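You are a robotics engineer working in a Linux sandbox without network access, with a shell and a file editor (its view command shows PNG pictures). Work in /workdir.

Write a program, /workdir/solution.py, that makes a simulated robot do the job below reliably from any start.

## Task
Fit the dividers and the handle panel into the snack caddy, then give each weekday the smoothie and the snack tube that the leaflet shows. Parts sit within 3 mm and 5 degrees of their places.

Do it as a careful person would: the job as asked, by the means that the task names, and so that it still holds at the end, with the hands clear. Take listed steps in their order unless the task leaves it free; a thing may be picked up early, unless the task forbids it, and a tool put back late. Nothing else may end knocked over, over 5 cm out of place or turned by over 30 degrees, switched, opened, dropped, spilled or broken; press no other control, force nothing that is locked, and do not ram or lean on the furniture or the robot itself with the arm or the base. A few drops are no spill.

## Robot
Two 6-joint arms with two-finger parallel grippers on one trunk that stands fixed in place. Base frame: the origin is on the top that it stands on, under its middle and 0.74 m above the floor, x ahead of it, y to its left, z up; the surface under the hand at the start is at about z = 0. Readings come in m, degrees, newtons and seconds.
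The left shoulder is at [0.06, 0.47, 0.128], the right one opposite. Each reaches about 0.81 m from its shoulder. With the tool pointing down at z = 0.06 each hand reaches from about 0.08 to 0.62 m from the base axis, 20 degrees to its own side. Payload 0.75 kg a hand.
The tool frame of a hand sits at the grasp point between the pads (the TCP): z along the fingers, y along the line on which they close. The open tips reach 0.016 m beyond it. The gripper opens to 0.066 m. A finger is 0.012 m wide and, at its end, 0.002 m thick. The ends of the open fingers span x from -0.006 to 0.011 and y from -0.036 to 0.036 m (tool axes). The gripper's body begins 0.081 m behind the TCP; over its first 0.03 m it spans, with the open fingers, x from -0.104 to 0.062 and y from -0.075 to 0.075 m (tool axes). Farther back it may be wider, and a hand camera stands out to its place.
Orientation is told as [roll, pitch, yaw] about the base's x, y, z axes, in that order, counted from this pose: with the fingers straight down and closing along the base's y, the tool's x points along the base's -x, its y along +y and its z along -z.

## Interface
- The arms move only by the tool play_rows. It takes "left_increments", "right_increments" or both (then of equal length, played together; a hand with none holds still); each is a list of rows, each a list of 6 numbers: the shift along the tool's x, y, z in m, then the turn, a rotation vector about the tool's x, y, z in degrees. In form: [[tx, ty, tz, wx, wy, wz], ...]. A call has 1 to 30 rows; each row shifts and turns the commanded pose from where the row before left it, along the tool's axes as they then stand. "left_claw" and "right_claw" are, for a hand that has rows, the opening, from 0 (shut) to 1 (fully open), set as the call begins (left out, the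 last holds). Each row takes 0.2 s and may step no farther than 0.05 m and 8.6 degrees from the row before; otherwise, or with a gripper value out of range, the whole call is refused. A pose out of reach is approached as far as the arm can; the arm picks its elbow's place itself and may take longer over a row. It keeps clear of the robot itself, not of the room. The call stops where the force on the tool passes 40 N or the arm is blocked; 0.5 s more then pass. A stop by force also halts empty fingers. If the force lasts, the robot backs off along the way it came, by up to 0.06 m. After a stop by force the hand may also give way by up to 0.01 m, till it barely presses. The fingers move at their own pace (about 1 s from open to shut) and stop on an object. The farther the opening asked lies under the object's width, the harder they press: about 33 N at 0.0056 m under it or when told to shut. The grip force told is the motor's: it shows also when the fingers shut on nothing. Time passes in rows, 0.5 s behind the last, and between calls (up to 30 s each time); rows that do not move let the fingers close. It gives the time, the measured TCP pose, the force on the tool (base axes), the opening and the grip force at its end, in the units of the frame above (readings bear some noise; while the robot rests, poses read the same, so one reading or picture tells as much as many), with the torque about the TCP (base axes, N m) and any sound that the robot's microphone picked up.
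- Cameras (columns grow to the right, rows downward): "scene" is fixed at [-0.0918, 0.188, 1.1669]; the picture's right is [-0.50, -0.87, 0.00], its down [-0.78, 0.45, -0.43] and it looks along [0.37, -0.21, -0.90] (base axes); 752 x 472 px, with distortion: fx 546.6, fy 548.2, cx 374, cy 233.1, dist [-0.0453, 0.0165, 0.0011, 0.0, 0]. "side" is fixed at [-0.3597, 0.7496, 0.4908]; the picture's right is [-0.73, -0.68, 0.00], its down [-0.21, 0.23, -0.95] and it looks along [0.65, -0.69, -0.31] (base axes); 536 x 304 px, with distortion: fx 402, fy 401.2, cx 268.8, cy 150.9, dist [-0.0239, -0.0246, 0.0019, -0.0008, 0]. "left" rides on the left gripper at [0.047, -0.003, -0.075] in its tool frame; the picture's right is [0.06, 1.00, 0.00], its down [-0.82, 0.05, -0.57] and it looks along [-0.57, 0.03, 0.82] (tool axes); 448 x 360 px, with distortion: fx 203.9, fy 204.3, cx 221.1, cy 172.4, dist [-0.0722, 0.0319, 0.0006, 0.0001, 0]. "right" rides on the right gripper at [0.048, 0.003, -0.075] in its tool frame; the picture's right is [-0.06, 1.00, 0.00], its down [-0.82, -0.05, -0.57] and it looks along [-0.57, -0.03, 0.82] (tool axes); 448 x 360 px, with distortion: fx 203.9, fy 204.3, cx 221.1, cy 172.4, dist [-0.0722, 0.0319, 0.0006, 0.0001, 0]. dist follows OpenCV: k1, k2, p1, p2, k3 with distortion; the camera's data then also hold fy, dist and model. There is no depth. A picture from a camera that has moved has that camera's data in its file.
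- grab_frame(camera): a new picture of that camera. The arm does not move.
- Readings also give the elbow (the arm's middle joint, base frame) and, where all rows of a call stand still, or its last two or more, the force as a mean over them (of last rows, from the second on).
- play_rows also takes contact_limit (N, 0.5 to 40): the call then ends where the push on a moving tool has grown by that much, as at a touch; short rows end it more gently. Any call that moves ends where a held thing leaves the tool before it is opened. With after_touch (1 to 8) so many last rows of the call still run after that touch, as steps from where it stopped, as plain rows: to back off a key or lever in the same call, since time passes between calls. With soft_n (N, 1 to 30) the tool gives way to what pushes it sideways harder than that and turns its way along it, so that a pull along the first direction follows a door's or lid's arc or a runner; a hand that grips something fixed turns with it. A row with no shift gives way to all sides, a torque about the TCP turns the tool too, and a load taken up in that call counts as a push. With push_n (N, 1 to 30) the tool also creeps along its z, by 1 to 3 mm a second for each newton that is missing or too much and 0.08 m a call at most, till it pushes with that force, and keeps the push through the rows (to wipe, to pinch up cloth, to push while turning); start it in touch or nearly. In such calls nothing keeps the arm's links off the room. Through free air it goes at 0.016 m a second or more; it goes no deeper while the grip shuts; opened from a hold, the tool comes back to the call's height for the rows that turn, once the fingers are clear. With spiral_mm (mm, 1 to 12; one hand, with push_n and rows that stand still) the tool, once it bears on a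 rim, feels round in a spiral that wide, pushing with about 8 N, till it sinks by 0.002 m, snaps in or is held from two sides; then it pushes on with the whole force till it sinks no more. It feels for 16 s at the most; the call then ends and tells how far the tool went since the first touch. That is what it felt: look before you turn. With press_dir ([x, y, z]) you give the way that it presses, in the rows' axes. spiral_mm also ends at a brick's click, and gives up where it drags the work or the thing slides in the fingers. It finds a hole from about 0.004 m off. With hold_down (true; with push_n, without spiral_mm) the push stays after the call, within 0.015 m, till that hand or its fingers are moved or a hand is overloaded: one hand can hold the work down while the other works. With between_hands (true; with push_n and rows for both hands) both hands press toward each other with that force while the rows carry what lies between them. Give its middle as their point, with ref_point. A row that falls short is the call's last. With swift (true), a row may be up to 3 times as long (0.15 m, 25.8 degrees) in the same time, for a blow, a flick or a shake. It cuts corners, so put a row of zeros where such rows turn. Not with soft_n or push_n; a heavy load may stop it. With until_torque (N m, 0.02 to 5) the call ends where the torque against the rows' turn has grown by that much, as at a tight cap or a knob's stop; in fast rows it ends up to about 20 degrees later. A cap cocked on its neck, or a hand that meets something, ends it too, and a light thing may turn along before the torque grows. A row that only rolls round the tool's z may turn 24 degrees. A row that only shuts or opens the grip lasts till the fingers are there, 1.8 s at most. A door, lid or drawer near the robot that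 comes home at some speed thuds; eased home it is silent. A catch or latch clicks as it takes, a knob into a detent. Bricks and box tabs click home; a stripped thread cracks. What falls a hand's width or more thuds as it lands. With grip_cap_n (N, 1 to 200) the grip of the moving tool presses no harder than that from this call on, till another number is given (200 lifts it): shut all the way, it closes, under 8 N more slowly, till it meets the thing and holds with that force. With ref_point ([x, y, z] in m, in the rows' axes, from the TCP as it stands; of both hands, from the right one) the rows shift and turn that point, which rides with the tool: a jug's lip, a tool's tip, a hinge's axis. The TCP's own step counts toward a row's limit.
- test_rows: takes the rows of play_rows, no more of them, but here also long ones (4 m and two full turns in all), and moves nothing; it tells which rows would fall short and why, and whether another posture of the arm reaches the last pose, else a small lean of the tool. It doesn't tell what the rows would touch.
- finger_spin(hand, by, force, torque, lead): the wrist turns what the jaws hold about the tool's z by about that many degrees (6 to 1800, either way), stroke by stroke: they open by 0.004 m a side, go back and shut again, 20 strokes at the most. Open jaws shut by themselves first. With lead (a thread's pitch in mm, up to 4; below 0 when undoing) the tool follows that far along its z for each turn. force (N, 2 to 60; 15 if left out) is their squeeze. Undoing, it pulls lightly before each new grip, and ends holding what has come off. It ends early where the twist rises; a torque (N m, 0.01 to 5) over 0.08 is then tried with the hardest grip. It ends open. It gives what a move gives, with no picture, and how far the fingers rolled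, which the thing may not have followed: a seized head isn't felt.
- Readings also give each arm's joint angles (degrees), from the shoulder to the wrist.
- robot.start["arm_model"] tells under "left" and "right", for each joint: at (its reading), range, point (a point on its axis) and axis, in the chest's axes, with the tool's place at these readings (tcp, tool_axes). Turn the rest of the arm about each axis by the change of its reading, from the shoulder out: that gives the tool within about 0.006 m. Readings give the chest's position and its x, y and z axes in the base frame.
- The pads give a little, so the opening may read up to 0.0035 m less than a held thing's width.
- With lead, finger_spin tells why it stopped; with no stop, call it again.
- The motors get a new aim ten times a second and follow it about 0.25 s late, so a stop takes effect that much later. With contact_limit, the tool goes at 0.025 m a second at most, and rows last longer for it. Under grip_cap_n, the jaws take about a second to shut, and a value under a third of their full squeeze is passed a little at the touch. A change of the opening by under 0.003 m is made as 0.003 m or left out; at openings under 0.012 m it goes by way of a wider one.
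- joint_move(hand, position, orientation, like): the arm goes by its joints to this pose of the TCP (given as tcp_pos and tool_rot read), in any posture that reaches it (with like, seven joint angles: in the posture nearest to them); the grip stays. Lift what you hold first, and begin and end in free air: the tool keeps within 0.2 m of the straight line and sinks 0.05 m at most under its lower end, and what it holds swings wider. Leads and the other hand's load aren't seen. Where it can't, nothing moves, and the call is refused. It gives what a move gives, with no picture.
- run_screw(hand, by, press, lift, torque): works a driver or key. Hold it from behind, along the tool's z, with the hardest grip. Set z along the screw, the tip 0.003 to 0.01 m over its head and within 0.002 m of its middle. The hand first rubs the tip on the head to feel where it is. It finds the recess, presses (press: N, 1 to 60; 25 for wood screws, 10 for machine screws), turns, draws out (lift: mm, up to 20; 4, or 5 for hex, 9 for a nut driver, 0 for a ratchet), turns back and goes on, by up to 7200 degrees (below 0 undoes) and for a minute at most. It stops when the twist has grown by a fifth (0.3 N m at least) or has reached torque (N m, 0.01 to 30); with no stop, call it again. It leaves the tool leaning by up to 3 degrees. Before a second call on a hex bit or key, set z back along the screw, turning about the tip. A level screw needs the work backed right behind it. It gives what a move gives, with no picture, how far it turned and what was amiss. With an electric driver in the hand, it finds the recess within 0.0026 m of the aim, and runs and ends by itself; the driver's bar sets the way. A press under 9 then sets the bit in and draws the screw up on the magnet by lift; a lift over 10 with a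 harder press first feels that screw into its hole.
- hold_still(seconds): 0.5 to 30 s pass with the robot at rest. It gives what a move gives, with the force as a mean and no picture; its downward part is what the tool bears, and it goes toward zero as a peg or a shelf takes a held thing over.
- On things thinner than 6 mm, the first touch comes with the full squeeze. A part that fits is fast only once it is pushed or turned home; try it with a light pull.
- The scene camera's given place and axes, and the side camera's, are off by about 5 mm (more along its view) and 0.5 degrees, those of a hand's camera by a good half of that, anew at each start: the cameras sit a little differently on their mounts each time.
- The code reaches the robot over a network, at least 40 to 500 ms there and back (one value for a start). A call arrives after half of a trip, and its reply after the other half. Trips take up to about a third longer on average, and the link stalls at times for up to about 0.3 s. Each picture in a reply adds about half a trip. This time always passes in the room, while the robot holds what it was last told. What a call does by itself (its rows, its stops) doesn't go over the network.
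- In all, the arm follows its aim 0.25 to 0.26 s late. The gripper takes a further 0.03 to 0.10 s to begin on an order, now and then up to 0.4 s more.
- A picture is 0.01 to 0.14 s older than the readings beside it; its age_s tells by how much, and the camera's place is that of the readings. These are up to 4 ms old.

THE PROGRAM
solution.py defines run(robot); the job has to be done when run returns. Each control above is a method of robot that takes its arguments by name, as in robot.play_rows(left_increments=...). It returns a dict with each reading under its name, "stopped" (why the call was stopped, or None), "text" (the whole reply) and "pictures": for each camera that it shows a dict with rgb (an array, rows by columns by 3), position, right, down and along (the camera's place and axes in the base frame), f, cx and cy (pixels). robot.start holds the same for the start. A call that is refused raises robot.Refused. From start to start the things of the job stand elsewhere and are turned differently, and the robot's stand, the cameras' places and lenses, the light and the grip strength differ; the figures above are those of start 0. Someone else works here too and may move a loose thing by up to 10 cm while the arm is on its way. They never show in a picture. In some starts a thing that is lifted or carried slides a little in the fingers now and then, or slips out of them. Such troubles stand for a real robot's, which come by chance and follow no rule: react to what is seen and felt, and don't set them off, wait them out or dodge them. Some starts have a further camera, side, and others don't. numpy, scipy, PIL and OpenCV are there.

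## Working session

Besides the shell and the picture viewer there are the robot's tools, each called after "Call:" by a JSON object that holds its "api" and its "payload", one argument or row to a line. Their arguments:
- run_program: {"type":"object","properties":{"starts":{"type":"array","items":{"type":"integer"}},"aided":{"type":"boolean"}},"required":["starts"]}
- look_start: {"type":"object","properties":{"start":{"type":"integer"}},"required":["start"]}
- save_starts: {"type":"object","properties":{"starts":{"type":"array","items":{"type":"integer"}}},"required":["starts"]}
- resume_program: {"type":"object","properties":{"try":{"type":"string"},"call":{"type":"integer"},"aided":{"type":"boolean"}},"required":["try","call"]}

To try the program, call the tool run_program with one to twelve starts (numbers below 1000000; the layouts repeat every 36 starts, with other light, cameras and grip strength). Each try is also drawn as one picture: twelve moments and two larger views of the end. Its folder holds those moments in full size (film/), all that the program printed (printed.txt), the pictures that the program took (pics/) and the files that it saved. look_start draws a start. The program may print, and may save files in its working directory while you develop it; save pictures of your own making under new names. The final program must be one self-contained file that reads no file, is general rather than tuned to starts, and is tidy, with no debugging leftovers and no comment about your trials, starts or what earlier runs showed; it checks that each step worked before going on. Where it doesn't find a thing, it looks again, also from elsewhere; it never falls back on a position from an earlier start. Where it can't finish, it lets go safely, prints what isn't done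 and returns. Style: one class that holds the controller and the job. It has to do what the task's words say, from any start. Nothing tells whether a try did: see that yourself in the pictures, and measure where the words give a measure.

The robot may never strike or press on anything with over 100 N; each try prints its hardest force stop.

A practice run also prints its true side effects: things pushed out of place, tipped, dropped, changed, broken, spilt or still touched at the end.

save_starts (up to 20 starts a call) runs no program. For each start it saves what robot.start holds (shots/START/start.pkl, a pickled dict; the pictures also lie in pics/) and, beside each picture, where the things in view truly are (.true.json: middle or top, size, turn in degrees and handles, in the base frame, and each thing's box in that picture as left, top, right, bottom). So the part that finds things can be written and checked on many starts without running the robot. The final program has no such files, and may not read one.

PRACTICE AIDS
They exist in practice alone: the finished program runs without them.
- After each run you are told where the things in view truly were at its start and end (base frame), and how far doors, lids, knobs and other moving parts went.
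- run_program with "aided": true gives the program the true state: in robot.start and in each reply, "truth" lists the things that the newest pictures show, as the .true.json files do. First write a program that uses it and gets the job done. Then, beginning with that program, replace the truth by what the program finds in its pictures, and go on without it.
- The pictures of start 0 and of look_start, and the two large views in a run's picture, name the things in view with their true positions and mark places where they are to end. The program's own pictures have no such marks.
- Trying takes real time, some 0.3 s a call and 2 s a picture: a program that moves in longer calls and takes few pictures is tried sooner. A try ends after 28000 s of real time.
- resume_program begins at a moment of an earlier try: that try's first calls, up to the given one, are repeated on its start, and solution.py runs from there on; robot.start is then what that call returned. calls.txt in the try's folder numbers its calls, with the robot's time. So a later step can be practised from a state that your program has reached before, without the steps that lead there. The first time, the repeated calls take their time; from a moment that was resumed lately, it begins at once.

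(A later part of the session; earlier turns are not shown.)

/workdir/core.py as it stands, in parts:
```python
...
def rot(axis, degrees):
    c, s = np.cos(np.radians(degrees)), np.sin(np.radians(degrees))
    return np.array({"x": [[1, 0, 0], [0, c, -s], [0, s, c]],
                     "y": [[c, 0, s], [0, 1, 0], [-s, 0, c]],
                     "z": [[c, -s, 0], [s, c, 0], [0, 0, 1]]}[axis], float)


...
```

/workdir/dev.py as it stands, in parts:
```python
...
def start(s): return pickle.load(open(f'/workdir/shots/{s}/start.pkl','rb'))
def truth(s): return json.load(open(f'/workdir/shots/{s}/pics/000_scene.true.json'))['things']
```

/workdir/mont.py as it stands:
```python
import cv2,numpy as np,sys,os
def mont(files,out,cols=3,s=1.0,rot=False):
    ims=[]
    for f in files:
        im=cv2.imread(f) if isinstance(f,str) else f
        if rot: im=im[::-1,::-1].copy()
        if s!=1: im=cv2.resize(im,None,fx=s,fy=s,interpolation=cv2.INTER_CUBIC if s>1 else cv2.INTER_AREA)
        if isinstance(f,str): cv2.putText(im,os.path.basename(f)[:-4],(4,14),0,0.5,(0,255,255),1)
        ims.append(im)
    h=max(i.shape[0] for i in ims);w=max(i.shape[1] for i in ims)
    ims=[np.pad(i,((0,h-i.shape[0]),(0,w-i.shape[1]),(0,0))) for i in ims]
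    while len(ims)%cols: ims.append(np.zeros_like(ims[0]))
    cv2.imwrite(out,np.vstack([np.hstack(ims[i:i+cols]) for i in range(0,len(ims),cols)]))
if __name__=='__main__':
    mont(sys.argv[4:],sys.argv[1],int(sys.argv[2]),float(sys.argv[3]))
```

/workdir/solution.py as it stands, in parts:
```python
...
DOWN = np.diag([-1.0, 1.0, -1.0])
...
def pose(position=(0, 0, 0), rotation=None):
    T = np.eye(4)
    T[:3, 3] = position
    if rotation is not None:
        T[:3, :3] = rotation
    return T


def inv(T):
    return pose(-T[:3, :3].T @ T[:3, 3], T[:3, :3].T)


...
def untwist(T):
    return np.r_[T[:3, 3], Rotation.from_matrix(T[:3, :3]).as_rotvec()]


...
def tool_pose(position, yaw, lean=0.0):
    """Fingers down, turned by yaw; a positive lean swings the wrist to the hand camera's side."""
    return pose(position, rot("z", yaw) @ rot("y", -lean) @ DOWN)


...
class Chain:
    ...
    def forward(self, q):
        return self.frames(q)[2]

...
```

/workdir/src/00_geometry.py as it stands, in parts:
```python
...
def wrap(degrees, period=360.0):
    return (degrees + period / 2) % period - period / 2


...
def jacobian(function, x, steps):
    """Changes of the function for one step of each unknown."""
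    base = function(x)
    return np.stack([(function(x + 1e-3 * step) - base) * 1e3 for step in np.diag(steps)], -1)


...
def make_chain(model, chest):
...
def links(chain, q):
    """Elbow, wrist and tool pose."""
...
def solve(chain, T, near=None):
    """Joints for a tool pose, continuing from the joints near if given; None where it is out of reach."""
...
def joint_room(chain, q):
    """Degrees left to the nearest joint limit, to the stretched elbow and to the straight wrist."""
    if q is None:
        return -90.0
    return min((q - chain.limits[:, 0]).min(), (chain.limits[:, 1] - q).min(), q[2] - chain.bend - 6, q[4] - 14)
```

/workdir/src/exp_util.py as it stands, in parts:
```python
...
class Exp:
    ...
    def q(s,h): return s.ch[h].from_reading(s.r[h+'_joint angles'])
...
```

View /workdir/start0/pics/000_scene.png

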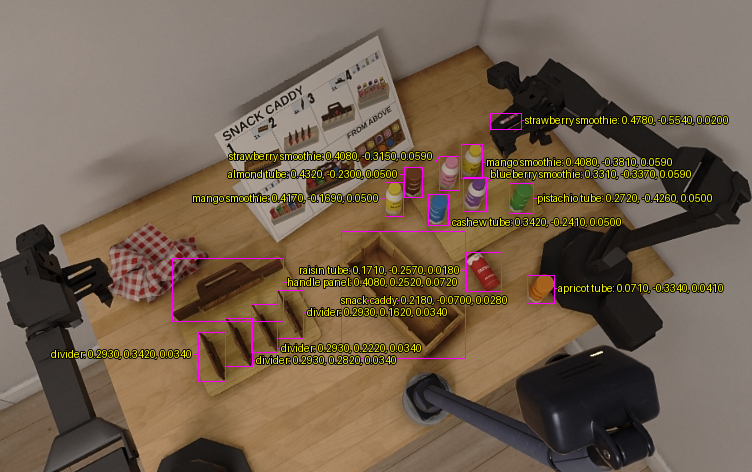

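```bash
cd /workdir; cat > t9.py <<'EOF'
from dev import *
rows=[]
for f in sorted(glob.glob('runs/00[45]*/log.pkl')):
    L=pickle.load(open(f,'rb'));st=L['start']
    ch={h:make_chain(st['arm_model'][h],np.array(st['chest position'])) for h in('left','right')}
    prev={}
    for e in L['log']:
        h=e['h'];q=solve(ch[h],e['T']);c=solve(ch[h],e['cmd'])
        if q is None or c is None: prev.pop(h,None);continue
        if h in prev and not e['r']['stopped']:
            el,w,T=links(ch[h],q);u=rot('z',q[0])[:,0];s=ch[h].shoulder
            rows.append((f,h,e['tag'],q,wrap(c-q),wrap(q-prev[h]),[(p-s)@u for p in(el,w,T[:3,3])]))
        prev[h]=q
print(len(rows),{r[2] for r in rows})
for j in range(6):
    R=[r for r in rows if abs(r[5][j])>0.3 and r[2]!='jm' and abs(r[4]).max()<3]
    y=np.array([r[4][j] for r in R]);s=np.sign([r[5][j] for r in R]);g=np.array([r[6] for r in R])
    if j==1: F=np.c_[g[:,0],g[:,1],g[:,2]-g[:,1]]
    elif j==2: F=np.c_[g[:,1]-g[:,0],g[:,2]-g[:,1]]
    elif j==4: F=np.c_[np.ones(len(g)),g[:,2]-g[:,1]]
    else: F=np.ones((len(g),1))
    A=np.c_[F,s,s*g[:,1]]
    w=np.linalg.lstsq(A,y,rcond=None)[0]
    print(j,len(R),w,(y-A@w).std())
print([ (truth(s)[0]['foot_top_z'][0]) for s in range(36)])
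print(pickle.load(open('runs/004_start0/log.pkl','rb'))['log'][3]['r'].keys())
EOF
python3 t9.py; cat runs/006_start1/calls.txt | head; python3 -c "
import pickle
print(pickle.load(open('shots/0/start.pkl','rb'))['text'])"
```

```text
223 {'', 'step', 'jm', 'rack', 'rcad', 'lcad'}
0 146 [ 0.075  0.622 -0.709] 0.22787977420899874
1 138 [-3.716 -0.613 -1.322 -0.009  1.515] 0.2614158707396549
2 148 [-0.404 -3.368  0.843 -0.948] 0.4920168380207513
3 143 [-0.275  0.3   -0.341] 0.7233917938412965
4 158 [-0.096 -1.835  0.141 -0.141] 0.3089679078415299
5 158 [ 0.181  0.923 -1.576] 0.2819980930456186
[0.0, 0.0, 0.0, 0.0, 0.0, 0.0, 0.0, 0.0, 0.0, 0.0, 0.0, 0.0, 0.0, 0.0, 0.0, 0.0, 0.0, 0.0, 0.0, 0.0, 0.0, 0.0, 0.0, 0.0, 0.0, 0.0, 0.0, 0.0, 0.0, 0.0, 0.0, 0.0, 0.0, 0.0, 0.0, 0.0]
dict_keys(['stopped', 'time_s', 'left_tcp_pos', 'left_tool_rot', 'left_wrist_force', 'left_ft_torque', 'left_opening', 'left_grip_force', 'left_joint angles', 'left_elbow', 'right_tcp_pos', 'right_tool_rot', 'right_wrist_force', 'right_ft_torque', 'right_opening', 'right_grip_force', 'right_joint angles', 'right_elbow', "left joints allow a turn about the tool's z of", 'chest position', 'chest axes', 'pictures'])
1 4.0 s play_rows
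2 4.8 s play_rows
3 5.0 s grab_frame
4 6.2 s play_rows
5 6.4 s grab_frame
6 7.5 s play_rows
7 7.6 s grab_frame
8 8.7 s play_rows
9 8.8 s grab_frame
10 9.9 s play_rows
time_s: 0.0
left_tcp_pos: [0.3954, 0.4686, 0.2621]
left_tool_rot: [0.1, 1.2, 0.0]
left_wrist_force: [0.3, -0.2, 0.6]
left_ft_torque: [-0.01, -0.07, 0.0]
left_opening: 0.066
left_grip_force: 0.0
left_joint angles: [0.3, -3.5, 0.0, 87.6, -0.1, 97.1, 0.2]
left_elbow: [0.101, 0.4699, 0.431]
right_tcp_pos: [0.2985, -0.3744, 0.2691]
right_tool_rot: [-0.5, 0.9, 0.3]
right_wrist_force: [-0.3, 0.0, 0.2]
right_ft_torque: [0.01, 0.0, 0.01]
right_opening: 0.066
right_grip_force: 0.1
right_joint angles: [21.9, -18.2, 0.0, 101.0, -0.1, 98.2, 21.6]
right_elbow: [0.0261, -0.4839, 0.432]
chest position: [-0.0001, -0.0001, 0.1282]
chest axes: [[1.0, 0.0, 0.0], [0.0, 1.0, 0.0], [0.0, 0.0, 1.0]]
```

```bash
cd /workdir; mkdir -p exp; mv src/exp*.py old/; cat > mk.sh <<'EOF'
#!/bin/bash
# ./mk.sh [exp file]  builds solution.py from src/*.py (+ an experiment that overrides run)
cd /workdir; cat src/[0-9]*.py $1 > solution.py; python3 -m py_compile solution.py && wc -l solution.py
EOF
chmod +x mk.sh
cat > exp/e1.py <<'EOF'


import pickle
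def run(robot):
    st=robot.start;log=[];rng=np.random.default_rng(1)
    H=('left','right')
    ch={h:make_chain(st['arm_model'][h],np.array(st['chest position'])) for h in H}
    def rd(r,h): return pose(r[h+'_tcp_pos'],Rotation.from_euler('xyz',r[h+'_tool_rot'],degrees=True).as_matrix()@DOWN)
    cmd={}
    for h in H:
        T=tool_pose(ch[h].shoulder*[1,1,0]+[0.3,0,0.28],0)
        r=robot.joint_move(hand=h,position=T[:3,3].tolist(),orientation=Rotation.from_matrix(T[:3,:3]@DOWN).as_euler('xyz',degrees=True).tolist())
        cmd[h]=solve(ch[h],T)
    def go(goal,tag,zeros=0):
        global r
        n=int(max(max(abs(goal[h]-cmd[h]).max() for h in H)/4,0))+1
        rows={}
        for h in H:
            Ts=[forward(ch[h],cmd[h]+(goal[h]-cmd[h])*k/n) for k in range(n+1)]
            rows[h]=[untwist(inv(a)@b).tolist() for a,b in zip(Ts,Ts[1:])]+[[0]*6]*zeros
        for i in range(0,n+zeros,30):
            r=robot.play_rows(**{h+'_increments':rows[h][i:i+30] for h in H})
        for h in H:
            log.append(dict(h=h,tag=tag,c=goal[h].copy(),dc=goal[h]-cmd[h],q=solve(ch[h],rd(r,h)),F=r[h+'_wrist_force'],stopped=r['stopped']))
            cmd[h]=goal[h].copy()
        return r
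    for it in range(14):
        goal={}
        for h in H:
            while 1:
                b=rng.uniform(-5,55)*(1 if h=='right' else -1);rad=rng.uniform(0.15,0.5);z=rng.uniform(0.2,0.27)
                p=ch[h].shoulder*[1,1,0]+rot('z',b)@[rad,0,z]
                if p[0]>0.42 or abs(p[1])<0.16: continue
                q=solve(ch[h],tool_pose(p,b+rng.uniform(-100,100),rng.uniform(-10,40)))
                if joint_room(ch[h],q)>6 and abs(q[3])<70 and abs(q[5])<110: break
            goal[h]=q
        go(goal,'big');go(goal,'wait')
        d={h:rng.choice([-1,1],6) for h in H}
        goal={h:goal[h]+2.5*d[h] for h in H};go(goal,'mid',2)
        for k in range(3):
            goal={h:goal[h]+0.1*d[h] for h in H};go(goal,'small')
        goal={h:goal[h]-3*d[h] for h in H};r=go(goal,'back',2)
    print(r['text'])
    pickle.dump(dict(log=log,start=st),open('log.pkl','wb'))
EOF
./mk.sh exp/e1.py
```

```text
593 solution.py
```

Call:
{"api": "run_program", "payload": {
  "starts": [1,2,3]
}}

```text
start 1: the program crashed; ended at 40 s after 21 calls; force stops 0; side effects: none; picture: runs/007_start1/film.png
truly, at the start (base frame, m): snack caddy middle [0.267, 0.021, 0.028], turned 170.0 degrees; divider middle [0.293, 0.342, 0.034], turned 0.0 degrees; divider middle [0.293, 0.282, 0.034], turned 0.0 degrees; divider middle [0.293, 0.222, 0.034], turned 0.0 degrees; divider middle [0.293, 0.162, 0.034], turned 0.0 degrees; handle panel middle [0.408, 0.252, 0.072], turned -90.0 degrees; strawberry smoothie middle [0.52, -0.391, 0.02], turned 93.0 degrees; mango smoothie middle [0.435, -0.177, 0.05], turned 99.0 degrees; blueberry smoothie middle [0.408, -0.249, 0.059], turned -87.0 degrees; strawberry smoothie middle [0.29, -0.476, 0.059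], turned -28.0 degrees; mango smoothie middle [0.394, -0.401, 0.059], turned -4.0 degrees; raisin tube middle [0.162, -0.259, 0.041], turned -157.0 degrees; pistachio tube middle [0.333, -0.381, 0.05], turned -84.0 degrees; apricot tube middle [0.253, -0.35, 0.05], turned 81.0 degrees; cashew tube middle [0.333, -0.315, 0.05], turned -100.0 degrees; almond tube middle [0.29, -0.249, 0.05], turned -112.0 degrees
truly, at the end (base frame, m): snack caddy middle [0.267, 0.021, 0.028], turned 170.0 degrees; divider middle [0.293, 0.342, 0.034], turned 0.0 degrees; divider middle [0.293, 0.282, 0.034], turned 0.0 degrees; divider middle [0.293, 0.222, 0.034], turned 0.0 degrees; divider middle [0.293, 0.162, 0.034], turned 0.0 degrees; handle panel middle [0.408, 0.252, 0.072], turned -90.0 degrees; strawberry smoothie middle [0.52, -0.391, 0.02], turned 93.0 degrees; mango smoothie middle [0.435, -0.177, 0.05], turned 99.0 degrees; blueberry smoothie middle [0.408, -0.249, 0.059], turned -87.0 degrees; strawberry smoothie middle [0.29, -0.476, 0.059], turned -28.0 degrees; mango smoothie middle [0.394, -0.401, 0.059], turned -4.0 degrees; raisin tube middle [0.162, -0.259, 0.041], turned -157.0 degrees; pistachio tube middle [0.333, -0.381, 0.05], turned -84.0 degrees; apricot tube middle [0.253, -0.35, 0.05], turned 81.0 degrees; cashew tube middle [0.333, -0.315, 0.05], turned -100.0 degrees; almond tube middle [0.29, -0.249, 0.05], turned -112.0 degrees
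Traceback (most recent call last):
  File "solution.py", line 588, in run
    goal={h:goal[h]+2.5*d[h] for h in H};go(goal,'mid',2)
                                         ~~^^^^^^^^^^^^^^
  File "solution.py", line 571, in go
    r=robot.play_rows(**{h+'_increments':rows[h][i:i+30] for h in H})
Refused: row 1 steps farther than a row can; nothing moved

start 2: the program crashed; ended at 38 s after 21 calls; force stops 0; side effects: none; picture: runs/007_start2/film.png
truly, at the start (base frame, m): snack caddy middle [0.309, -0.027, 0.028], turned -18.0 degrees; divider middle [0.293, 0.342, 0.034], turned 0.0 degrees; divider middle [0.293, 0.282, 0.034], turned 0.0 degrees; divider middle [0.293, 0.222, 0.034], turned 0.0 degrees; divider middle [0.293, 0.162, 0.034], turned 0.0 degrees; handle panel middle [0.408, 0.252, 0.072], turned -90.0 degrees; strawberry smoothie middle [0.378, -0.314, 0.059], turned -179.0 degrees; mango smoothie middle [0.333, -0.249, 0.059], turned -96.0 degrees; blueberry smoothie middle [0.408, -0.249, 0.059], turned -87.0 degrees; strawberry smoothie middle [0.382, -0.467, 0.059], turned -111.0 degrees; mango smoothie middle [0.408, -0.381, 0.059], turned -69.0 degrees; raisin tube middle [0.058, -0.259, 0.041], turned 28.0 degrees; pistachio tube middle [0.345, -0.392, 0.05], turned 70.0 degrees; apricot tube middle [0.255, -0.345, 0.05], turned 168.0 degrees; cashew tube middle [0.319, -0.321, 0.05], turned -57.0 degrees; almond tube middle [0.258, -0.249, 0.05], turned -108.0 degrees
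truly, at the end (base frame, m): snack caddy middle [0.309, -0.027, 0.028], turned -18.0 degrees; divider middle [0.293, 0.342, 0.034], turned 0.0 degrees; divider middle [0.293, 0.282, 0.034], turned 0.0 degrees; divider middle [0.293, 0.222, 0.034], turned 0.0 degrees; divider middle [0.293, 0.162, 0.034], turned 0.0 degrees; handle panel middle [0.408, 0.252, 0.072], turned -90.0 degrees; strawberry smoothie middle [0.378, -0.314, 0.059], turned -179.0 degrees; mango smoothie middle [0.333, -0.249, 0.059], turned -96.0 degrees; blueberry smoothie middle [0.408, -0.249, 0.059], turned -87.0 degrees; strawberry smoothie middle [0.382, -0.467, 0.059], turned -111.0 degrees; mango smoothie middle [0.408, -0.381, 0.059], turned -69.0 degrees; raisin tube middle [0.058, -0.259, 0.041], turned 28.0 degrees; pistachio tube middle [0.345, -0.392, 0.05], turned 70.0 degrees; apricot tube middle [0.255, -0.345, 0.05], turned 168.0 degrees; cashew tube middle [0.319, -0.321, 0.05], turned -57.0 degrees; almond tube middle [0.258, -0.249, 0.05], turned -108.0 degrees
Traceback (most recent call last):
  File "solution.py", line 588, in run
    goal={h:goal[h]+2.5*d[h] for h in H};go(goal,'mid',2)
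                                         ~~^^^^^^^^^^^^^^
  File "solution.py", line 571, in go
    r=robot.play_rows(**{h+'_increments':rows[h][i:i+30] for h in H})
Refused: row 1 steps farther than a row can; nothing moved

start 3: the program crashed; ended at 45 s after 21 calls; force stops 0; side effects: none; picture: runs/007_start3/film.png
truly, at the start (base frame, m): snack caddy middle [0.22, -0.078, 0.028], turned -160.0 degrees; divider middle [0.236, 0.335, 0.034], turned 20.0 degrees; divider middle [0.256, 0.278, 0.034], turned 20.0 degrees; divider middle [0.277, 0.222, 0.034], turned 20.0 degrees; divider middle [0.297, 0.165, 0.034], turned 20.0 degrees; handle panel middle [0.375, 0.289, 0.072], turned -70.0 degrees; strawberry smoothie middle [0.434, -0.173, 0.05], turned -19.0 degrees; mango smoothie middle [0.333, -0.249, 0.059], turned -96.0 degrees; blueberry smoothie middle [0.507, -0.323, 0.019], turned -91.0 degrees; strawberry smoothie middle [0.327, -0.447, 0.059], turned 116.0 degrees; mango smoothie middle [0.416, -0.422, 0.059], turned -64.0 degrees; raisin tube middle [0.175, -0.268, 0.041], turned -105.0 degrees; pistachio tube middle [0.333, -0.381, 0.05], turned -84.0 degrees; apricot tube middle [0.157, -0.357, 0.041], turned -51.0 degrees; cashew tube middle [0.409, -0.257, 0.05], turned 158.0 degrees; almond tube middle [0.258, -0.249, 0.05], turned -108.0 degrees
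truly, at the end (base frame, m): snack caddy middle [0.22, -0.078, 0.028], turned -160.0 degrees; divider middle [0.236, 0.335, 0.034], turned 20.0 degrees; divider middle [0.256, 0.278, 0.034], turned 20.0 degrees; divider middle [0.277, 0.222, 0.034], turned 20.0 degrees; divider middle [0.297, 0.165, 0.034], turned 20.0 degrees; handle panel middle [0.375, 0.289, 0.072], turned -70.0 degrees; strawberry smoothie middle [0.434, -0.173, 0.05], turned -19.0 degrees; mango smoothie middle [0.333, -0.249, 0.059], turned -96.0 degrees; blueberry smoothie middle [0.507, -0.323, 0.019], turned -91.0 degrees; strawberry smoothie middle [0.327, -0.447, 0.059], turned 116.0 degrees; mango smoothie middle [0.416, -0.422, 0.059], turned -64.0 degrees; raisin tube middle [0.175, -0.268, 0.041], turned -105.0 degrees; pistachio tube middle [0.333, -0.381, 0.05], turned -84.0 degrees; apricot tube middle [0.157, -0.357, 0.041], turned -51.0 degrees; cashew tube middle [0.409, -0.257, 0.05], turned 158.0 degrees; almond tube middle [0.258, -0.249, 0.05], turned -108.0 degrees
Traceback (most recent call last):
  File "solution.py", line 588, in run
    goal={h:goal[h]+2.5*d[h] for h in H};go(goal,'mid',2)
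                                         ~~^^^^^^^^^^^^^^
  File "solution.py", line 571, in go
    r=robot.play_rows(**{h+'_increments':rows[h][i:i+30] for h in H})
Refused: row 1 steps farther than a row can; nothing moved
```

```bash
cd /workdir; sed -i 's|for h in H)/4,0))+1|for h in H)/2.0,0))+1|; s|abs(goal\[h\]-cmd\[h\]).max()|np.linalg.norm(goal[h]-cmd[h])/2|; s|    print(r\[.text.\])||' exp/e1.py; ./mk.sh exp/e1.py
```

```text
593 solution.py
```

Call:
{"api": "run_program", "payload": {
  "starts": [1,2]
}}

```text
start 1: the program ran to its end; ended at 189 s after 105 calls; force stops 0; side effects: none; picture: runs/008_start1/film.png
truly, at the start (base frame, m): snack caddy middle [0.267, 0.021, 0.028], turned 170.0 degrees; divider middle [0.293, 0.342, 0.034], turned 0.0 degrees; divider middle [0.293, 0.282, 0.034], turned 0.0 degrees; divider middle [0.293, 0.222, 0.034], turned 0.0 degrees; divider middle [0.293, 0.162, 0.034], turned 0.0 degrees; handle panel middle [0.408, 0.252, 0.072], turned -90.0 degrees; strawberry smoothie middle [0.52, -0.391, 0.02], turned 93.0 degrees; mango smoothie middle [0.435, -0.177, 0.05], turned 99.0 degrees; blueberry smoothie middle [0.408, -0.249, 0.059], turned -87.0 degrees; strawberry smoothie middle [0.29, -0.476, 0.059], turned -28.0 degrees; mango smoothie middle [0.394, -0.401, 0.059], turned -4.0 degrees; raisin tube middle [0.162, -0.259, 0.041], turned -157.0 degrees; pistachio tube middle [0.333, -0.381, 0.05], turned -84.0 degrees; apricot tube middle [0.253, -0.35, 0.05], turned 81.0 degrees; cashew tube middle [0.333, -0.315, 0.05], turned -100.0 degrees; almond tube middle [0.29, -0.249, 0.05], turned -112.0 degrees
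truly, at the end (base frame, m): snack caddy middle [0.267, 0.021, 0.028], turned 170.0 degrees; divider middle [0.293, 0.342, 0.034], turned 0.0 degrees; divider middle [0.293, 0.282, 0.034], turned 0.0 degrees; divider middle [0.293, 0.222, 0.034], turned 0.0 degrees; divider middle [0.293, 0.162, 0.034], turned 0.0 degrees; handle panel middle [0.408, 0.252, 0.072], turned -90.0 degrees; strawberry smoothie middle [0.52, -0.391, 0.02], turned 93.0 degrees; mango smoothie middle [0.435, -0.177, 0.05], turned 99.0 degrees; blueberry smoothie middle [0.408, -0.249, 0.059], turned -87.0 degrees; strawberry smoothie middle [0.29, -0.476, 0.059], turned -28.0 degrees; mango smoothie middle [0.394, -0.401, 0.059], turned -4.0 degrees; raisin tube middle [0.162, -0.259, 0.041], turned -157.0 degrees; pistachio tube middle [0.333, -0.381, 0.05], turned -84.0 degrees; apricot tube middle [0.253, -0.35, 0.05], turned 81.0 degrees; cashew tube middle [0.333, -0.315, 0.05], turned -100.0 degrees; almond tube middle [0.29, -0.249, 0.05], turned -112.0 degrees

start 2: the program ran to its end; ended at 186 s after 105 calls; force stops 0; side effects: none; picture: runs/008_start2/film.png
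truly, at the start (base frame, m): snack caddy middle [0.309, -0.027, 0.028], turned -18.0 degrees; divider middle [0.293, 0.342, 0.034], turned 0.0 degrees; divider middle [0.293, 0.282, 0.034], turned 0.0 degrees; divider middle [0.293, 0.222, 0.034], turned 0.0 degrees; divider middle [0.293, 0.162, 0.034], turned 0.0 degrees; handle panel middle [0.408, 0.252, 0.072], turned -90.0 degrees; strawberry smoothie middle [0.378, -0.314, 0.059], turned -179.0 degrees; mango smoothie middle [0.333, -0.249, 0.059], turned -96.0 degrees; blueberry smoothie middle [0.408, -0.249, 0.059], turned -87.0 degrees; strawberry smoothie middle [0.382, -0.467, 0.059], turned -111.0 degrees; mango smoothie middle [0.408, -0.381, 0.059], turned -69.0 degrees; raisin tube middle [0.058, -0.259, 0.041], turned 28.0 degrees; pistachio tube middle [0.345, -0.392, 0.05], turned 70.0 degrees; apricot tube middle [0.255, -0.345, 0.05], turned 168.0 degrees; cashew tube middle [0.319, -0.321, 0.05], turned -57.0 degrees; almond tube middle [0.258, -0.249, 0.05], turned -108.0 degrees
truly, at the end (base frame, m): snack caddy middle [0.309, -0.027, 0.028], turned -18.0 degrees; divider middle [0.293, 0.342, 0.034], turned 0.0 degrees; divider middle [0.293, 0.282, 0.034], turned 0.0 degrees; divider middle [0.293, 0.222, 0.034], turned 0.0 degrees; divider middle [0.293, 0.162, 0.034], turned 0.0 degrees; handle panel middle [0.408, 0.252, 0.072], turned -90.0 degrees; strawberry smoothie middle [0.378, -0.314, 0.059], turned -179.0 degrees; mango smoothie middle [0.333, -0.249, 0.059], turned -96.0 degrees; blueberry smoothie middle [0.408, -0.249, 0.059], turned -87.0 degrees; strawberry smoothie middle [0.382, -0.467, 0.059], turned -111.0 degrees; mango smoothie middle [0.408, -0.381,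 0.059], turned -69.0 degrees; raisin tube middle [0.058, -0.259, 0.041], turned 28.0 degrees; pistachio tube middle [0.345, -0.392, 0.05], turned 70.0 degrees; apricot tube middle [0.255, -0.345, 0.05], turned 168.0 degrees; cashew tube middle [0.319, -0.321, 0.05], turned -57.0 degrees; almond tube middle [0.258, -0.249, 0.05], turned -108.0 degrees
```

```bash
cd /workdir; cat > t9.py <<'EOF'
from dev import *
def torques(ch,q):
    def heights(q):
        e,w,T=links(ch,q);return np.array([e[2],w[2],T[2,3]-w[2],T[2,0]*0.1])
    return -jacobian(heights,q,np.ones(6))*57.3
for f in sorted(glob.glob('runs/008*/log.pkl')):
  L=pickle.load(open(f,'rb'));st=L['start']
  for h in('left','right'):
    ch=make_chain(st['arm_model'][h],np.array(st['chest position']))
    E=[e for e in L['log'] if e['h']==h]
    print(f,h,'wait moves',np.array([abs(b['q']-a['q']) for a,b in zip(E,E[1:]) if b['tag']=='wait']).mean(0),'small',np.array([(b['q']-a['q'])*np.sign(b['dc']) for a,b in zip(E,E[1:]) if b['tag']=='small']).mean(0),np.array([(b['q']-a['q'])*np.sign(b['dc']) for a,b in zip(E,E[1:]) if b['tag']=='small']).std(0))
    for j in range(6):
        R=[e for e in E if e['tag'] in('mid','back','small')]
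        y=np.array([wrap(e['c']-e['q'])[j] for e in R]);s=np.sign([e['dc'][j] for e in R]);G=np.array([torques(ch,e['q'])[:,j] for e in R])
        t=G@[1,1,0.5,0]
        A=np.c_[G,np.ones(len(s)),s,s*abs(t)]
        A=A*(A.std(0)+abs(A.mean(0))>1e-3)
        w=np.linalg.lstsq(A,y,rcond=None)[0]
        print(' ',j,w,'sd %.3f'%(y-A@w).std())
EOF
python3 t9.py
```

```text
runs/008_start1/log.pkl left wait moves [0.044 0.058 0.073 0.06  0.071 0.089] small [0.146 0.09  0.129 0.086 0.095 0.135] [0.239 0.109 0.114 0.171 0.117 0.241]
  0 [ 0.    -0.     0.     0.    -0.197  0.182  0.   ] sd 3.226
  1 [-172.301  163.046    5.017  -38.5    -48.347   -0.242    1.818] sd 1.416
  2 [   0.    -182.88    -0.16    14.623   53.06    -0.302    2.517] sd 1.286
  3 [  0.     -0.      2.874   3.72   -1.97    0.199 -10.098] sd 1.216
  4 [  0.      0.    -27.425  10.112  -0.764  -0.314 -20.716] sd 1.607
  5 [  0.     -0.     -0.    121.159   0.079  -0.304   0.   ] sd 2.654
runs/008_start1/log.pkl right wait moves [0.024 0.024 0.023 0.034 0.042 0.059] small [0.105 0.094 0.113 0.086 0.077 0.091] [0.174 0.115 0.13  0.133 0.137 0.185]
  0 [0.    0.    0.    0.    2.969 0.412 0.   ] sd 2.996
  1 [ 86.081 -94.151  -2.025  35.837  25.283  -1.313   5.474] sd 2.130
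  2 [  0.     51.134   2.031  -0.511 -15.703  -2.554   8.925] sd 0.680
  3 [  0.      0.    -19.485  -1.199  -2.916  -1.025  34.84 ] sd 2.240
  4 [ 0.    -0.     6.587 -0.327  0.282  0.087 18.809] sd 1.117
  5 [ 0.     0.     0.    10.484  4.767  0.087  0.   ] sd 3.903
runs/008_start2/log.pkl left wait moves [0.034 0.026 0.035 0.048 0.042 0.088] small [0.146 0.095 0.103 0.107 0.095 0.161] [0.247 0.117 0.117 0.171 0.145 0.294]
  0 [ 0.     0.    -0.     0.     0.503  0.274  0.   ] sd 1.139
  1 [-44.571  40.305   2.296 -14.208 -12.251   0.083   0.739] sd 0.533
  2 [  0.    -51.095   1.437   7.267  14.293  -2.052   8.262] sd 0.763
  3 [ 0.    -0.     3.951  9.171 -1.482  0.182 -7.583] sd 0.728
  4 [  0.     -0.    -14.063  11.68   -0.387  -0.117 -14.064] sd 0.848
  5 [ 0.     0.    -0.    28.996  0.084  0.045  0.   ] sd 0.877
runs/008_start2/log.pkl right wait moves [0.046 0.028 0.032 0.117 0.08  0.178] small [0.09  0.093 0.074 0.071 0.076 0.107] [0.129 0.105 0.104 0.122 0.121 0.16 ]
  0 [0.    0.    0.    0.    3.278 0.09  0.   ] sd 2.575
  1 [ 120.503 -127.153   -3.607   31.288   35.713   -0.623    3.464] sd 1.474
  2 [ 0.    30.7    1.677 -0.208 -9.815 -0.792  3.502] sd 0.409
  3 [  0.     -0.    -15.637  -0.304  -0.963  -0.35    8.451] sd 1.297
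  4 [ 0.    -0.     4.993  4.639  0.45   0.037 13.747] sd 0.514
  5 [ 0.    -0.    -0.    38.767  2.024  0.159  0.   ] sd 2.177
```

```bash
cd /workdir; cat > t10.py <<'EOF'
from dev import *
L=pickle.load(open('runs/008_start1/log.pkl','rb'));st=L['start']
h='right'
ch=make_chain(st['arm_model'][h],np.array(st['chest position']))
for e in [e for e in L['log'] if e['h']==h][:45]:
    A=forward(ch,e['c']);B=forward(ch,e['q'])
    print('%5s'%e['tag'],(e['c']).round(1),wrap(e['c']-e['q']).round(2),((B[:3,3]-A[:3,3])*1e3).round(1),Rotation.from_matrix(B[:3,:3]@A[:3,:3].T).as_rotvec(degrees=True).round(1))
EOF
python3 t10.py
```

```text
  big [ 26.7 -42.  120.4   1.   95.2  -8.7] [ 0.36 -0.39 -0.18  0.21  0.11 -0.31] [ 1.5 -1.2 -2. ] [-0.4  0.3 -0.7]
 wait [ 26.7 -42.  120.4   1.   95.2  -8.7] [ 0.34 -0.37 -0.21  0.21  0.12 -0.33] [ 1.4 -1.2 -2.1] [-0.4  0.3 -0.7]
  mid [ 29.2 -44.5 117.9  -1.5  97.7 -11.2] [ 0.58 -0.4  -1.01 -0.    0.11 -0.16] [ 0.1 -1.7 -6.5] [-0.6  1.1 -0.7]
small [ 29.3 -44.6 117.8  -1.6  97.8 -11.3] [ 0.66 -0.49 -1.01 -0.14  0.12  0.01] [ 0.2 -1.3 -6.8] [-0.6  1.3 -0.6]
small [ 29.4 -44.7 117.7  -1.7  97.9 -11.4] [ 0.66 -0.26 -1.04 -0.21  0.13  0.01] [-0.4 -1.4 -6.4] [-0.4  1.1 -0.6]
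small [ 29.5 -44.8 117.6  -1.8  98.  -11.5] [-0.06 -0.44 -0.9   0.06 -0.07 -0.24] [-0.8 -0.5 -6.2] [-0.7  1.2 -0.2]
 back [ 26.5 -41.8 120.6   1.2  95.   -8.5] [-0.33  0.09 -0.31  0.21  0.23  0.38] [-0.2  0.1 -1.4] [-0.2 -0.1  0.7]
  big [  4.9 -37.9 122.3  20.   90.5 -75.3] [-0.46 -0.1  -0.27  0.39  0.07 -0.77] [-0.8  0.1 -2.2] [-0.4  0.5 -0.3]
 wait [  4.9 -37.9 122.3  20.   90.5 -75.3] [-0.52 -0.05 -0.3   0.42  0.17 -0.84] [-0.7  0.2 -2.2] [-0.4  0.4 -0.4]
  mid [  7.4 -40.4 119.8  17.5  88.  -72.8] [ 0.61 -0.11 -1.08 -0.24  0.03  0.42] [-1.4 -1.4 -6.4] [ 0.   1.  -0.2]
small [  7.5 -40.5 119.7  17.4  87.9 -72.7] [ 0.74 -0.25 -1.16 -0.37 -0.09  0.65] [-1.6 -1.4 -7.3] [ 0.1  1.3 -0. ]
small [  7.6 -40.6 119.6  17.3  87.8 -72.6] [ 0.61 -0.4  -1.05 -0.07 -0.1   0.6 ] [-1.  -1.9 -7.5] [-0.2  1.4 -0. ]
small [  7.7 -40.7 119.5  17.2  87.7 -72.5] [ 0.28 -0.47 -0.98 -0.05 -0.17  0.24] [-1.3 -0.9 -7.4] [-0.2  1.5 -0. ]
 back [  4.7 -37.7 122.5  20.2  90.7 -75.5] [-0.6   0.13 -0.28  0.24  0.3  -0.58] [-0.8  1.  -1.3] [-0.2  0.  -0.1]
  big [ 58.7  -1.3  91.6 -29.4  82.9  78.1] [ 0.4  -0.26 -0.86 -0.58 -0.34  0.5 ] [-1.3 -3.9 -7.6] [-1.1  1.3 -0.1]
 wait [ 58.7  -1.3  91.6 -29.4  82.9  78.1] [ 0.34 -0.24 -0.85 -0.42 -0.16  0.43] [-0.9 -3.3 -7.1] [-1.   1.1 -0. ]
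  mid [ 61.2   1.2  94.1 -26.9  80.4  75.6] [ 0.08 -0.37 -0.12 -0.02 -0.24 -0.46] [ 0.1 -0.9 -3.2] [-0.4  0.3 -0.6]
small [ 61.3   1.3  94.2 -26.8  80.3  75.5] [ 0.19 -0.3  -0.31  0.03 -0.13 -0.59] [ 0.5 -1.9 -3.7] [-0.4  0.2 -0.8]
small [ 61.4   1.4  94.3 -26.7  80.2  75.4] [ 0.26 -0.22 -0.38  0.01  0.14 -0.5 ] [ 1.1 -1.7 -3.5] [-0.2  0.2 -0.6]
small [ 61.5   1.5  94.4 -26.6  80.1  75.3] [ 0.32 -0.16 -0.38  0.12  0.2  -0.61] [ 1.7 -2.  -2.9] [-0.1 -0.  -0.8]
 back [ 58.5  -1.5  91.4 -29.6  83.1  78.3] [-0.17 -1.32 -0.92 -0.51 -0.06  0.52] [ -2.2   1.4 -14.7] [-1.9  1.7  0.6]
  big [-21.2 -30.7 123.5  38.1  90.4 -95. ] [-0.2  -0.51 -0.11  0.42  0.07 -0.19] [ 0.2 -0.6 -3.2] [-0.2  0.8  0. ]
 wait [-21.2 -30.7 123.5  38.1  90.4 -95. ] [-0.23 -0.5  -0.12  0.42  0.08 -0.21] [ 0.2 -0.5 -3.2] [-0.2  0.8  0. ]
  mid [-18.7 -33.2 126.   40.6  92.9 -97.5] [ 0.52 -0.83 -0.05  0.35  0.04 -0.05] [ 1.9 -3.2 -3.5] [-0.   0.9 -0.6]
small [-18.6 -33.3 126.1  40.7  93.  -97.6] [ 0.47 -0.61  0.01  0.42  0.06 -0.14] [ 1.6 -3.2 -2.7] [-0.2  0.7 -0.6]
small [-18.5 -33.4 126.2  40.8  93.1 -97.7] [ 0.26 -0.46 -0.1   0.52  0.15 -0.27] [ 0.9 -2.5 -3.1] [-0.3  0.8 -0.5]
small [-18.4 -33.5 126.3  40.9  93.2 -97.8] [ 0.31 -0.61  0.05  0.64  0.08 -0.41] [ 1.3 -3.2 -3. ] [-0.4  0.9 -0.6]
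 back [-21.4 -30.5 123.3  37.9  90.2 -94.8] [-0.1   0.06 -1.27 -0.03 -0.13  0.7 ] [-4.2  2.1 -6.1] [0.4 0.8 0.7]
  big [ 54.8 -37.  117.1  -8.6  97.9  75.7] [ 8.98 -1.   -1.62 -3.39  0.68 12.54] [  9.5 -12.1 -12.8] [-0.7  4.6  4.1]
 wait [ 54.8 -37.  117.1  -8.6  97.9  75.7] [ 8.96 -1.02 -1.61 -3.39  0.69 12.51] [  9.5 -12.  -12.8] [-0.7  4.6  4.1]
  mid [ 57.3 -39.5 119.6 -11.1 100.4  73.2] [11.51 -3.5  -1.38 -3.49  1.93 13.31] [ 17.4  -9.  -18.5] [-1.6  6.2  2.4]
small [ 57.4 -39.6 119.7 -11.2 100.5  73.1] [11.65 -3.55 -1.3  -3.63  2.09 13.24] [ 17.7  -8.2 -18.3] [-1.3  6.2  2.2]
small [ 57.5 -39.7 119.8 -11.3 100.6  73. ] [11.75 -3.65 -1.2  -3.73  2.19 13.14] [ 18.1  -7.6 -18.2] [-1.2  6.2  2.1]
small [ 57.6 -39.8 119.9 -11.4 100.7  72.9] [11.85 -3.75 -1.1  -3.83  2.29 13.04] [ 18.5  -6.9 -18. ] [-1.1  6.2  1.9]
 back [ 54.6 -36.8 116.9  -8.4  97.7  75.9] [ 9.73 -3.58 -1.51 -3.9   1.12 11.97] [ 14.8  -7.9 -20.3] [-1.6  6.3  2.8]
  big [ 22.1 -27.3 115.3  19.9  68.6 -42. ] [ 3.12 -6.62 -0.44 -2.88 -1.81  5.17] [ 11.4  -2.8 -35.7] [-1.3  7.   2. ]
 wait [ 22.1 -27.3 115.3  19.9  68.6 -42. ] [ 3.12 -6.62 -0.43 -2.88 -1.82  5.16] [ 11.4  -2.8 -35.6] [-1.3  7.   2. ]
  mid [ 24.6 -24.8 112.8  17.4  66.1 -44.5] [ 3.68 -6.21 -0.78 -3.52 -1.54  5.3 ] [ 12.1  -4.8 -37.7] [-1.2  6.9  1.4]
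small [ 24.7 -24.7 112.7  17.3  66.  -44.6] [ 3.73 -6.45 -0.35 -3.64 -1.89  5.73] [ 12.8  -4.3 -36.7] [-1.3  6.9  1.8]
small [ 24.8 -24.6 112.6  17.2  65.9 -44.7] [ 3.81 -6.46 -0.39 -3.74 -1.93  5.63] [ 12.7  -4.5 -37.1] [-1.2  7.1  1.7]
small [ 24.9 -24.5 112.5  17.1  65.8 -44.8] [ 3.8  -6.45 -0.36 -3.69 -1.92  5.63] [ 12.9  -4.6 -37. ] [-1.2  7.   1.7]
 back [ 21.9 -27.5 115.5  20.1  68.8 -41.8] [ 2.95 -7.65  0.85 -2.91 -1.79  6.04] [ 16.9   0.2 -32.9] [-1.3  6.3  3. ]
  big [ 20.1 -24.  112.4  -3.9  72.7  11.9] [ 2.59 -6.94  0.03 -3.01  0.35  5.93] [ 13.6   0.7 -36.7] [-0.9  6.9  3. ]
 wait [ 20.1 -24.  112.4  -3.9  72.7  11.9] [ 2.59 -6.95  0.02 -3.01  0.37  5.93] [ 13.6   0.7 -36.8] [-0.9  6.9  3. ]
  mid [ 17.6 -26.5 114.9  -6.4  70.2   9.4] [ 2.61 -7.7   0.79 -2.89  0.69  5.27] [ 18.4   0.9 -35.6] [-0.7  6.7  2.3]
```

```bash
cd /workdir; cat > t10.py <<'EOF'
from dev import *
D=[]
for f in sorted(glob.glob('runs/008*/log.pkl')):
  L=pickle.load(open(f,'rb'));st=L['start']
  for h in('left','right'):
    ch=make_chain(st['arm_model'][h],np.array(st['chest position']))
    E=[e for e in L['log'] if e['h']==h]
    for a,b in zip(E,E[1:]):
        if b['tag']=='small' and abs(b['q']-a['q']).max()>0.02:
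            Rz=rot('z',a['q'][0]).T
            A=[forward(ch,x) for x in(a['c'],b['c'],a['q'],b['q'])]
            w=links(ch,a['q'])[1]-ch.shoulder
            D.append(np.r_[np.hypot(*w[:2]),(b['q']-a['q']-b['dc'])*np.sign(b['dc']),Rz@(A[3][:3,3]-A[2][:3,3]-A[1][:3,3]+A[0][:3,3])*1e3])
D=np.array(D)
for lo,hi in((0,.2),(.2,.3),(.3,.4),(.4,.6)):
    m=(D[:,0]>lo)&(D[:,0]<=hi);print(lo,hi,m.sum(),D[m,1:].std(0))
print(np.sort(D[D[:,0]>0.33,1]).round(2));print(np.sort(D[D[:,0]>0.33,2]).round(2))
L=pickle.load(open('runs/004_start0/log.pkl','rb'));st=L['start']
E=[e for e in L['log'] if e['tag']=='step']
for a,b in list(zip(E,E[1:]))[:40]: print(((b['cmd'][:3,3]-a['cmd'][:3,3])*1e3).round(1),((b['T'][:3,3]-a['T'][:3,3])*1e3).round(1),b['T'][:3,3])
EOF
python3 t10.py
```

```text
0 0.2 61 [0.289 0.13  0.11  0.17  0.138 0.278 0.475 0.425 0.468]
0.2 0.3 53 [0.126 0.106 0.128 0.163 0.134 0.226 0.406 0.357 0.47 ]
0.3 0.4 40 [0.091 0.084 0.115 0.115 0.121 0.148 0.451 0.59  0.613]
0.4 0.6 0 [nan nan nan nan nan nan nan nan nan]
[-0.17 -0.14 -0.13 -0.12 -0.12 -0.11 -0.11 -0.1  -0.09 -0.09 -0.08 -0.08 -0.08 -0.08 -0.08 -0.07 -0.06 -0.05 -0.05 -0.05 -0.03 -0.02 -0.01  0.    0.01  0.01  0.01  0.02  0.02  0.06  0.1   0.16  0.18
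  0.25]
[-0.15 -0.14 -0.11 -0.09 -0.09 -0.08 -0.08 -0.08 -0.07 -0.07 -0.07 -0.07 -0.06 -0.06 -0.06 -0.05 -0.05 -0.04 -0.04 -0.03 -0.03 -0.03 -0.02 -0.02 -0.01  0.01  0.02  0.02  0.02  0.07  0.08  0.09  0.1
  0.17]
[ 1.5  1.1 -0.1] [ 0.7  2.  -1. ] [0.3   0.263 0.165]
[ 1.4  1.1 -0.1] [ 0.3  2.7 -0.8] [0.3   0.265 0.165]
[ 1.4  1.1 -0.1] [ 1.2  0.4 -0.1] [0.301 0.266 0.164]
[ 1.4  1.1 -0.1] [ 0.9  1.6 -0.4] [0.302 0.267 0.164]
[ 1.4  1.2 -0.1] [1.5 0.7 0.2] [0.304 0.268 0.164]
[ 1.4  1.2 -0.1] [ 2.1  1.2 -0.5] [0.306 0.269 0.164]
[ 1.4  1.2 -0.1] [ 1.1  1.5 -0.1] [0.307 0.271 0.164]
[-1.4 -1.2  0.1] [-0.3  0.3  0. ] [0.307 0.271 0.164]
[-1.4 -1.2  0.1] [ 0.3 -1.2  0. ] [0.307 0.27  0.164]
[-1.4 -1.2  0.1] [-0.4 -2.1  0. ] [0.307 0.268 0.164]
[-1.4 -1.1  0.1] [-1.2 -2.  -0.1] [0.305 0.266 0.164]
[-1.4 -1.1  0.1] [ 0.2 -1.  -0.4] [0.306 0.265 0.163]
[-1.4 -1.1  0.1] [-0.8 -1.1 -1.2] [0.305 0.264 0.162]
[-1.5 -1.1  0.1] [-2.  -1.2  0. ] [0.303 0.263 0.162]
[-1.5 -1.1  0.1] [-1.3 -0.8  0.8] [0.301 0.262 0.163]
[-1.5 -1.1  0.1] [-1.7 -1.1  0.3] [0.3   0.261 0.163]
[-1.5 -1.1  0.1] [-2.6 -2.   0.2] [0.297 0.259 0.163]
[-1.5 -1.1  0.1] [-1.5 -0.5 -0.6] [0.296 0.258 0.163]
[-1.5 -1.1  0.1] [-0.8 -0.9  0. ] [0.295 0.257 0.163]
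[-1.5 -1.1  0.1] [-1.  -2.  -0.2] [0.294 0.255 0.162]
[-1.5 -1.1  0.1] [-1.7 -0.5  0.2] [0.292 0.255 0.163]
[-1.5 -1.1  0.1] [-1.4 -1.8  0.3] [0.291 0.253 0.163]
[-1.5 -1.   0.1] [-0.6  0.4  0.3] [0.29  0.253 0.163]
[ 1.5  1.  -0.1] [-0.1  0.   0.2] [0.29  0.253 0.163]
[ 1.5  1.1 -0.1] [-0.5  1.2  0. ] [0.29  0.255 0.163]
[ 1.5  1.1 -0.1] [0.2 0.4 0. ] [0.29  0.255 0.163]
[ 1.5  1.1 -0.1] [0.1 1.1 0.1] [0.29  0.256 0.164]
[ 1.5  1.1 -0.1] [ 0.8  1.9 -0.4] [0.291 0.258 0.163]
[ 1.5  1.1 -0.1] [ 2.   1.3 -0.2] [0.293 0.259 0.163]
[ 1.5  1.1 -0.1] [0.6 0.6 0.1] [0.293 0.26  0.163]
[ 1.5  1.1 -0.1] [ 2.5  2.4 -0.5] [0.296 0.262 0.163]
[ 1.5  1.1 -0.1] [1.6 0.5 0.1] [0.297 0.263 0.163]
[ 1.5  1.1 -0.1] [0.9 0.9 0.6] [0.298 0.264 0.163]
[ 1.4  1.1 -0.1] [0.8 0.7 0.7] [0.299 0.264 0.164]
[ 1.4  1.1 -0.1] [ 1.9  1.2 -0.3] [0.301 0.266 0.164]
[ 1.4  1.1 -0.1] [ 1.2  0.3 -0.2] [0.302 0.266 0.163]
[ 1.4  1.2 -0.1] [ 1.5  1.  -0.3] [0.304 0.267 0.163]
[ 1.4  1.2 -0.1] [ 1.6  0.9 -0.5] [0.305 0.268 0.163]
[ 1.4  1.2 -0.1] [2.  2.  0.3] [0.307 0.27  0.163]
[ -69.3 -248.4  -50. ] [ -66.1 -247.9  -48.8] [0.241 0.022 0.114]
numpy/_core/_methods.py:222: RuntimeWarning: Degrees of freedom <= 0 for slice
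  ret = _var(a, axis=axis, dtype=dtype, out=out, ddof=ddof,
numpy/_core/_methods.py:180: RuntimeWarning: invalid value encountered in divide
  arrmean = um.true_divide(arrmean, div, out=arrmean,
numpy/_core/_methods.py:211: RuntimeWarning: invalid value encountered in divide
  ret = um.true_divide(
```

```bash
cd /workdir; cat > t9.py <<'EOF'
from dev import *
def torques(ch,q):
    def heights(q):
        e,w,T=links(ch,q);return np.array([e[2],w[2],T[2,3]-w[2]])
    return -jacobian(heights,q,np.ones(6))*57.3
D=[]
for f in sorted(glob.glob('runs/008*/log.pkl')):
  L=pickle.load(open(f,'rb'));st=L['start']
  for h in('left','right'):
    ch=make_chain(st['arm_model'][h],np.array(st['chest position']))
    E=[e for e in L['log'] if e['h']==h];n=0
    for e in E:
        if abs(wrap(e['c']-e['q'])).max()>1.8: break
        if e['tag']!='wait': D.append((wrap(e['c']-e['q']),np.sign(e['dc']),torques(ch,e['q']),e['dc']));n+=1
    print(f,h,n)
for f in sorted(glob.glob('runs/00[45]*/log.pkl')):
    L=pickle.load(open(f,'rb'));st=L['start']
    ch={h:make_chain(st['arm_model'][h],np.array(st['chest position'])) for h in('left','right')}
    prev={};ok={}
    for e in L['log']:
        h=e['h'];q=solve(ch[h],e['T']);c=solve(ch[h],e['cmd'])
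        if e['tag']=='jm': ok[h]=True
        if q is None or c is None or abs(wrap(c-q)).max()>2.3 or e['r']['stopped']: ok[h]=False
        if h in prev and ok.get(h) and e['tag']!='jm': D.append((wrap(c-q),np.sign(wrap(q-prev[h])),torques(ch[h],q),wrap(q-prev[h])*(abs(wrap(q-prev[h]))>0.2)))
        if q is not None: prev[h]=q
for j in range(6):
    R=[d for d in D if abs(d[3][j])>0.05]
    y=np.array([d[0][j] for d in R]);s=np.array([d[1][j] for d in R]);G=np.array([d[2][:,j] for d in R])
    G=np.c_[G[:,0],G[:,1]+0.55*G[:,2]] if j<3 else G[:,2:]
    t=G.sum(1)
    A=np.c_[G,s,s*abs(t)];A=A*(A.std(0)>1e-3)
    w=np.linalg.lstsq(A,y,rcond=None)[0]
    print(' ',j,len(R),w,'sd %.3f'%(y-A@w).std(),'t range',t.min(),t.max())
EOF
python3 t9.py
```

```text
runs/008_start1/log.pkl left 24
runs/008_start1/log.pkl right 24
runs/008_start2/log.pkl left 24
runs/008_start2/log.pkl right 24
  0 133 [0.    0.    0.298 0.   ] sd 0.220 t range 0.0 0.0
  1 126 [-0.899 -1.968  0.167  0.813] sd 0.147 t range -0.097514493107351 0.683853987381305
  2 127 [ 0.    -2.033  1.321 -3.013] sd 0.168 t range 0.2863673753843125 0.3185218550410901
  3 123 [-2.263  0.089  1.227] sd 0.126 t range -0.12891360808436614 0.12781044208415027
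  4 140 [-1.808  0.029  2.888] sd 0.195 t range -0.025488375256982332 0.041359177809580094
  5 131 [0.    0.242 0.   ] sd 0.227 t range 0.0 0.0
```

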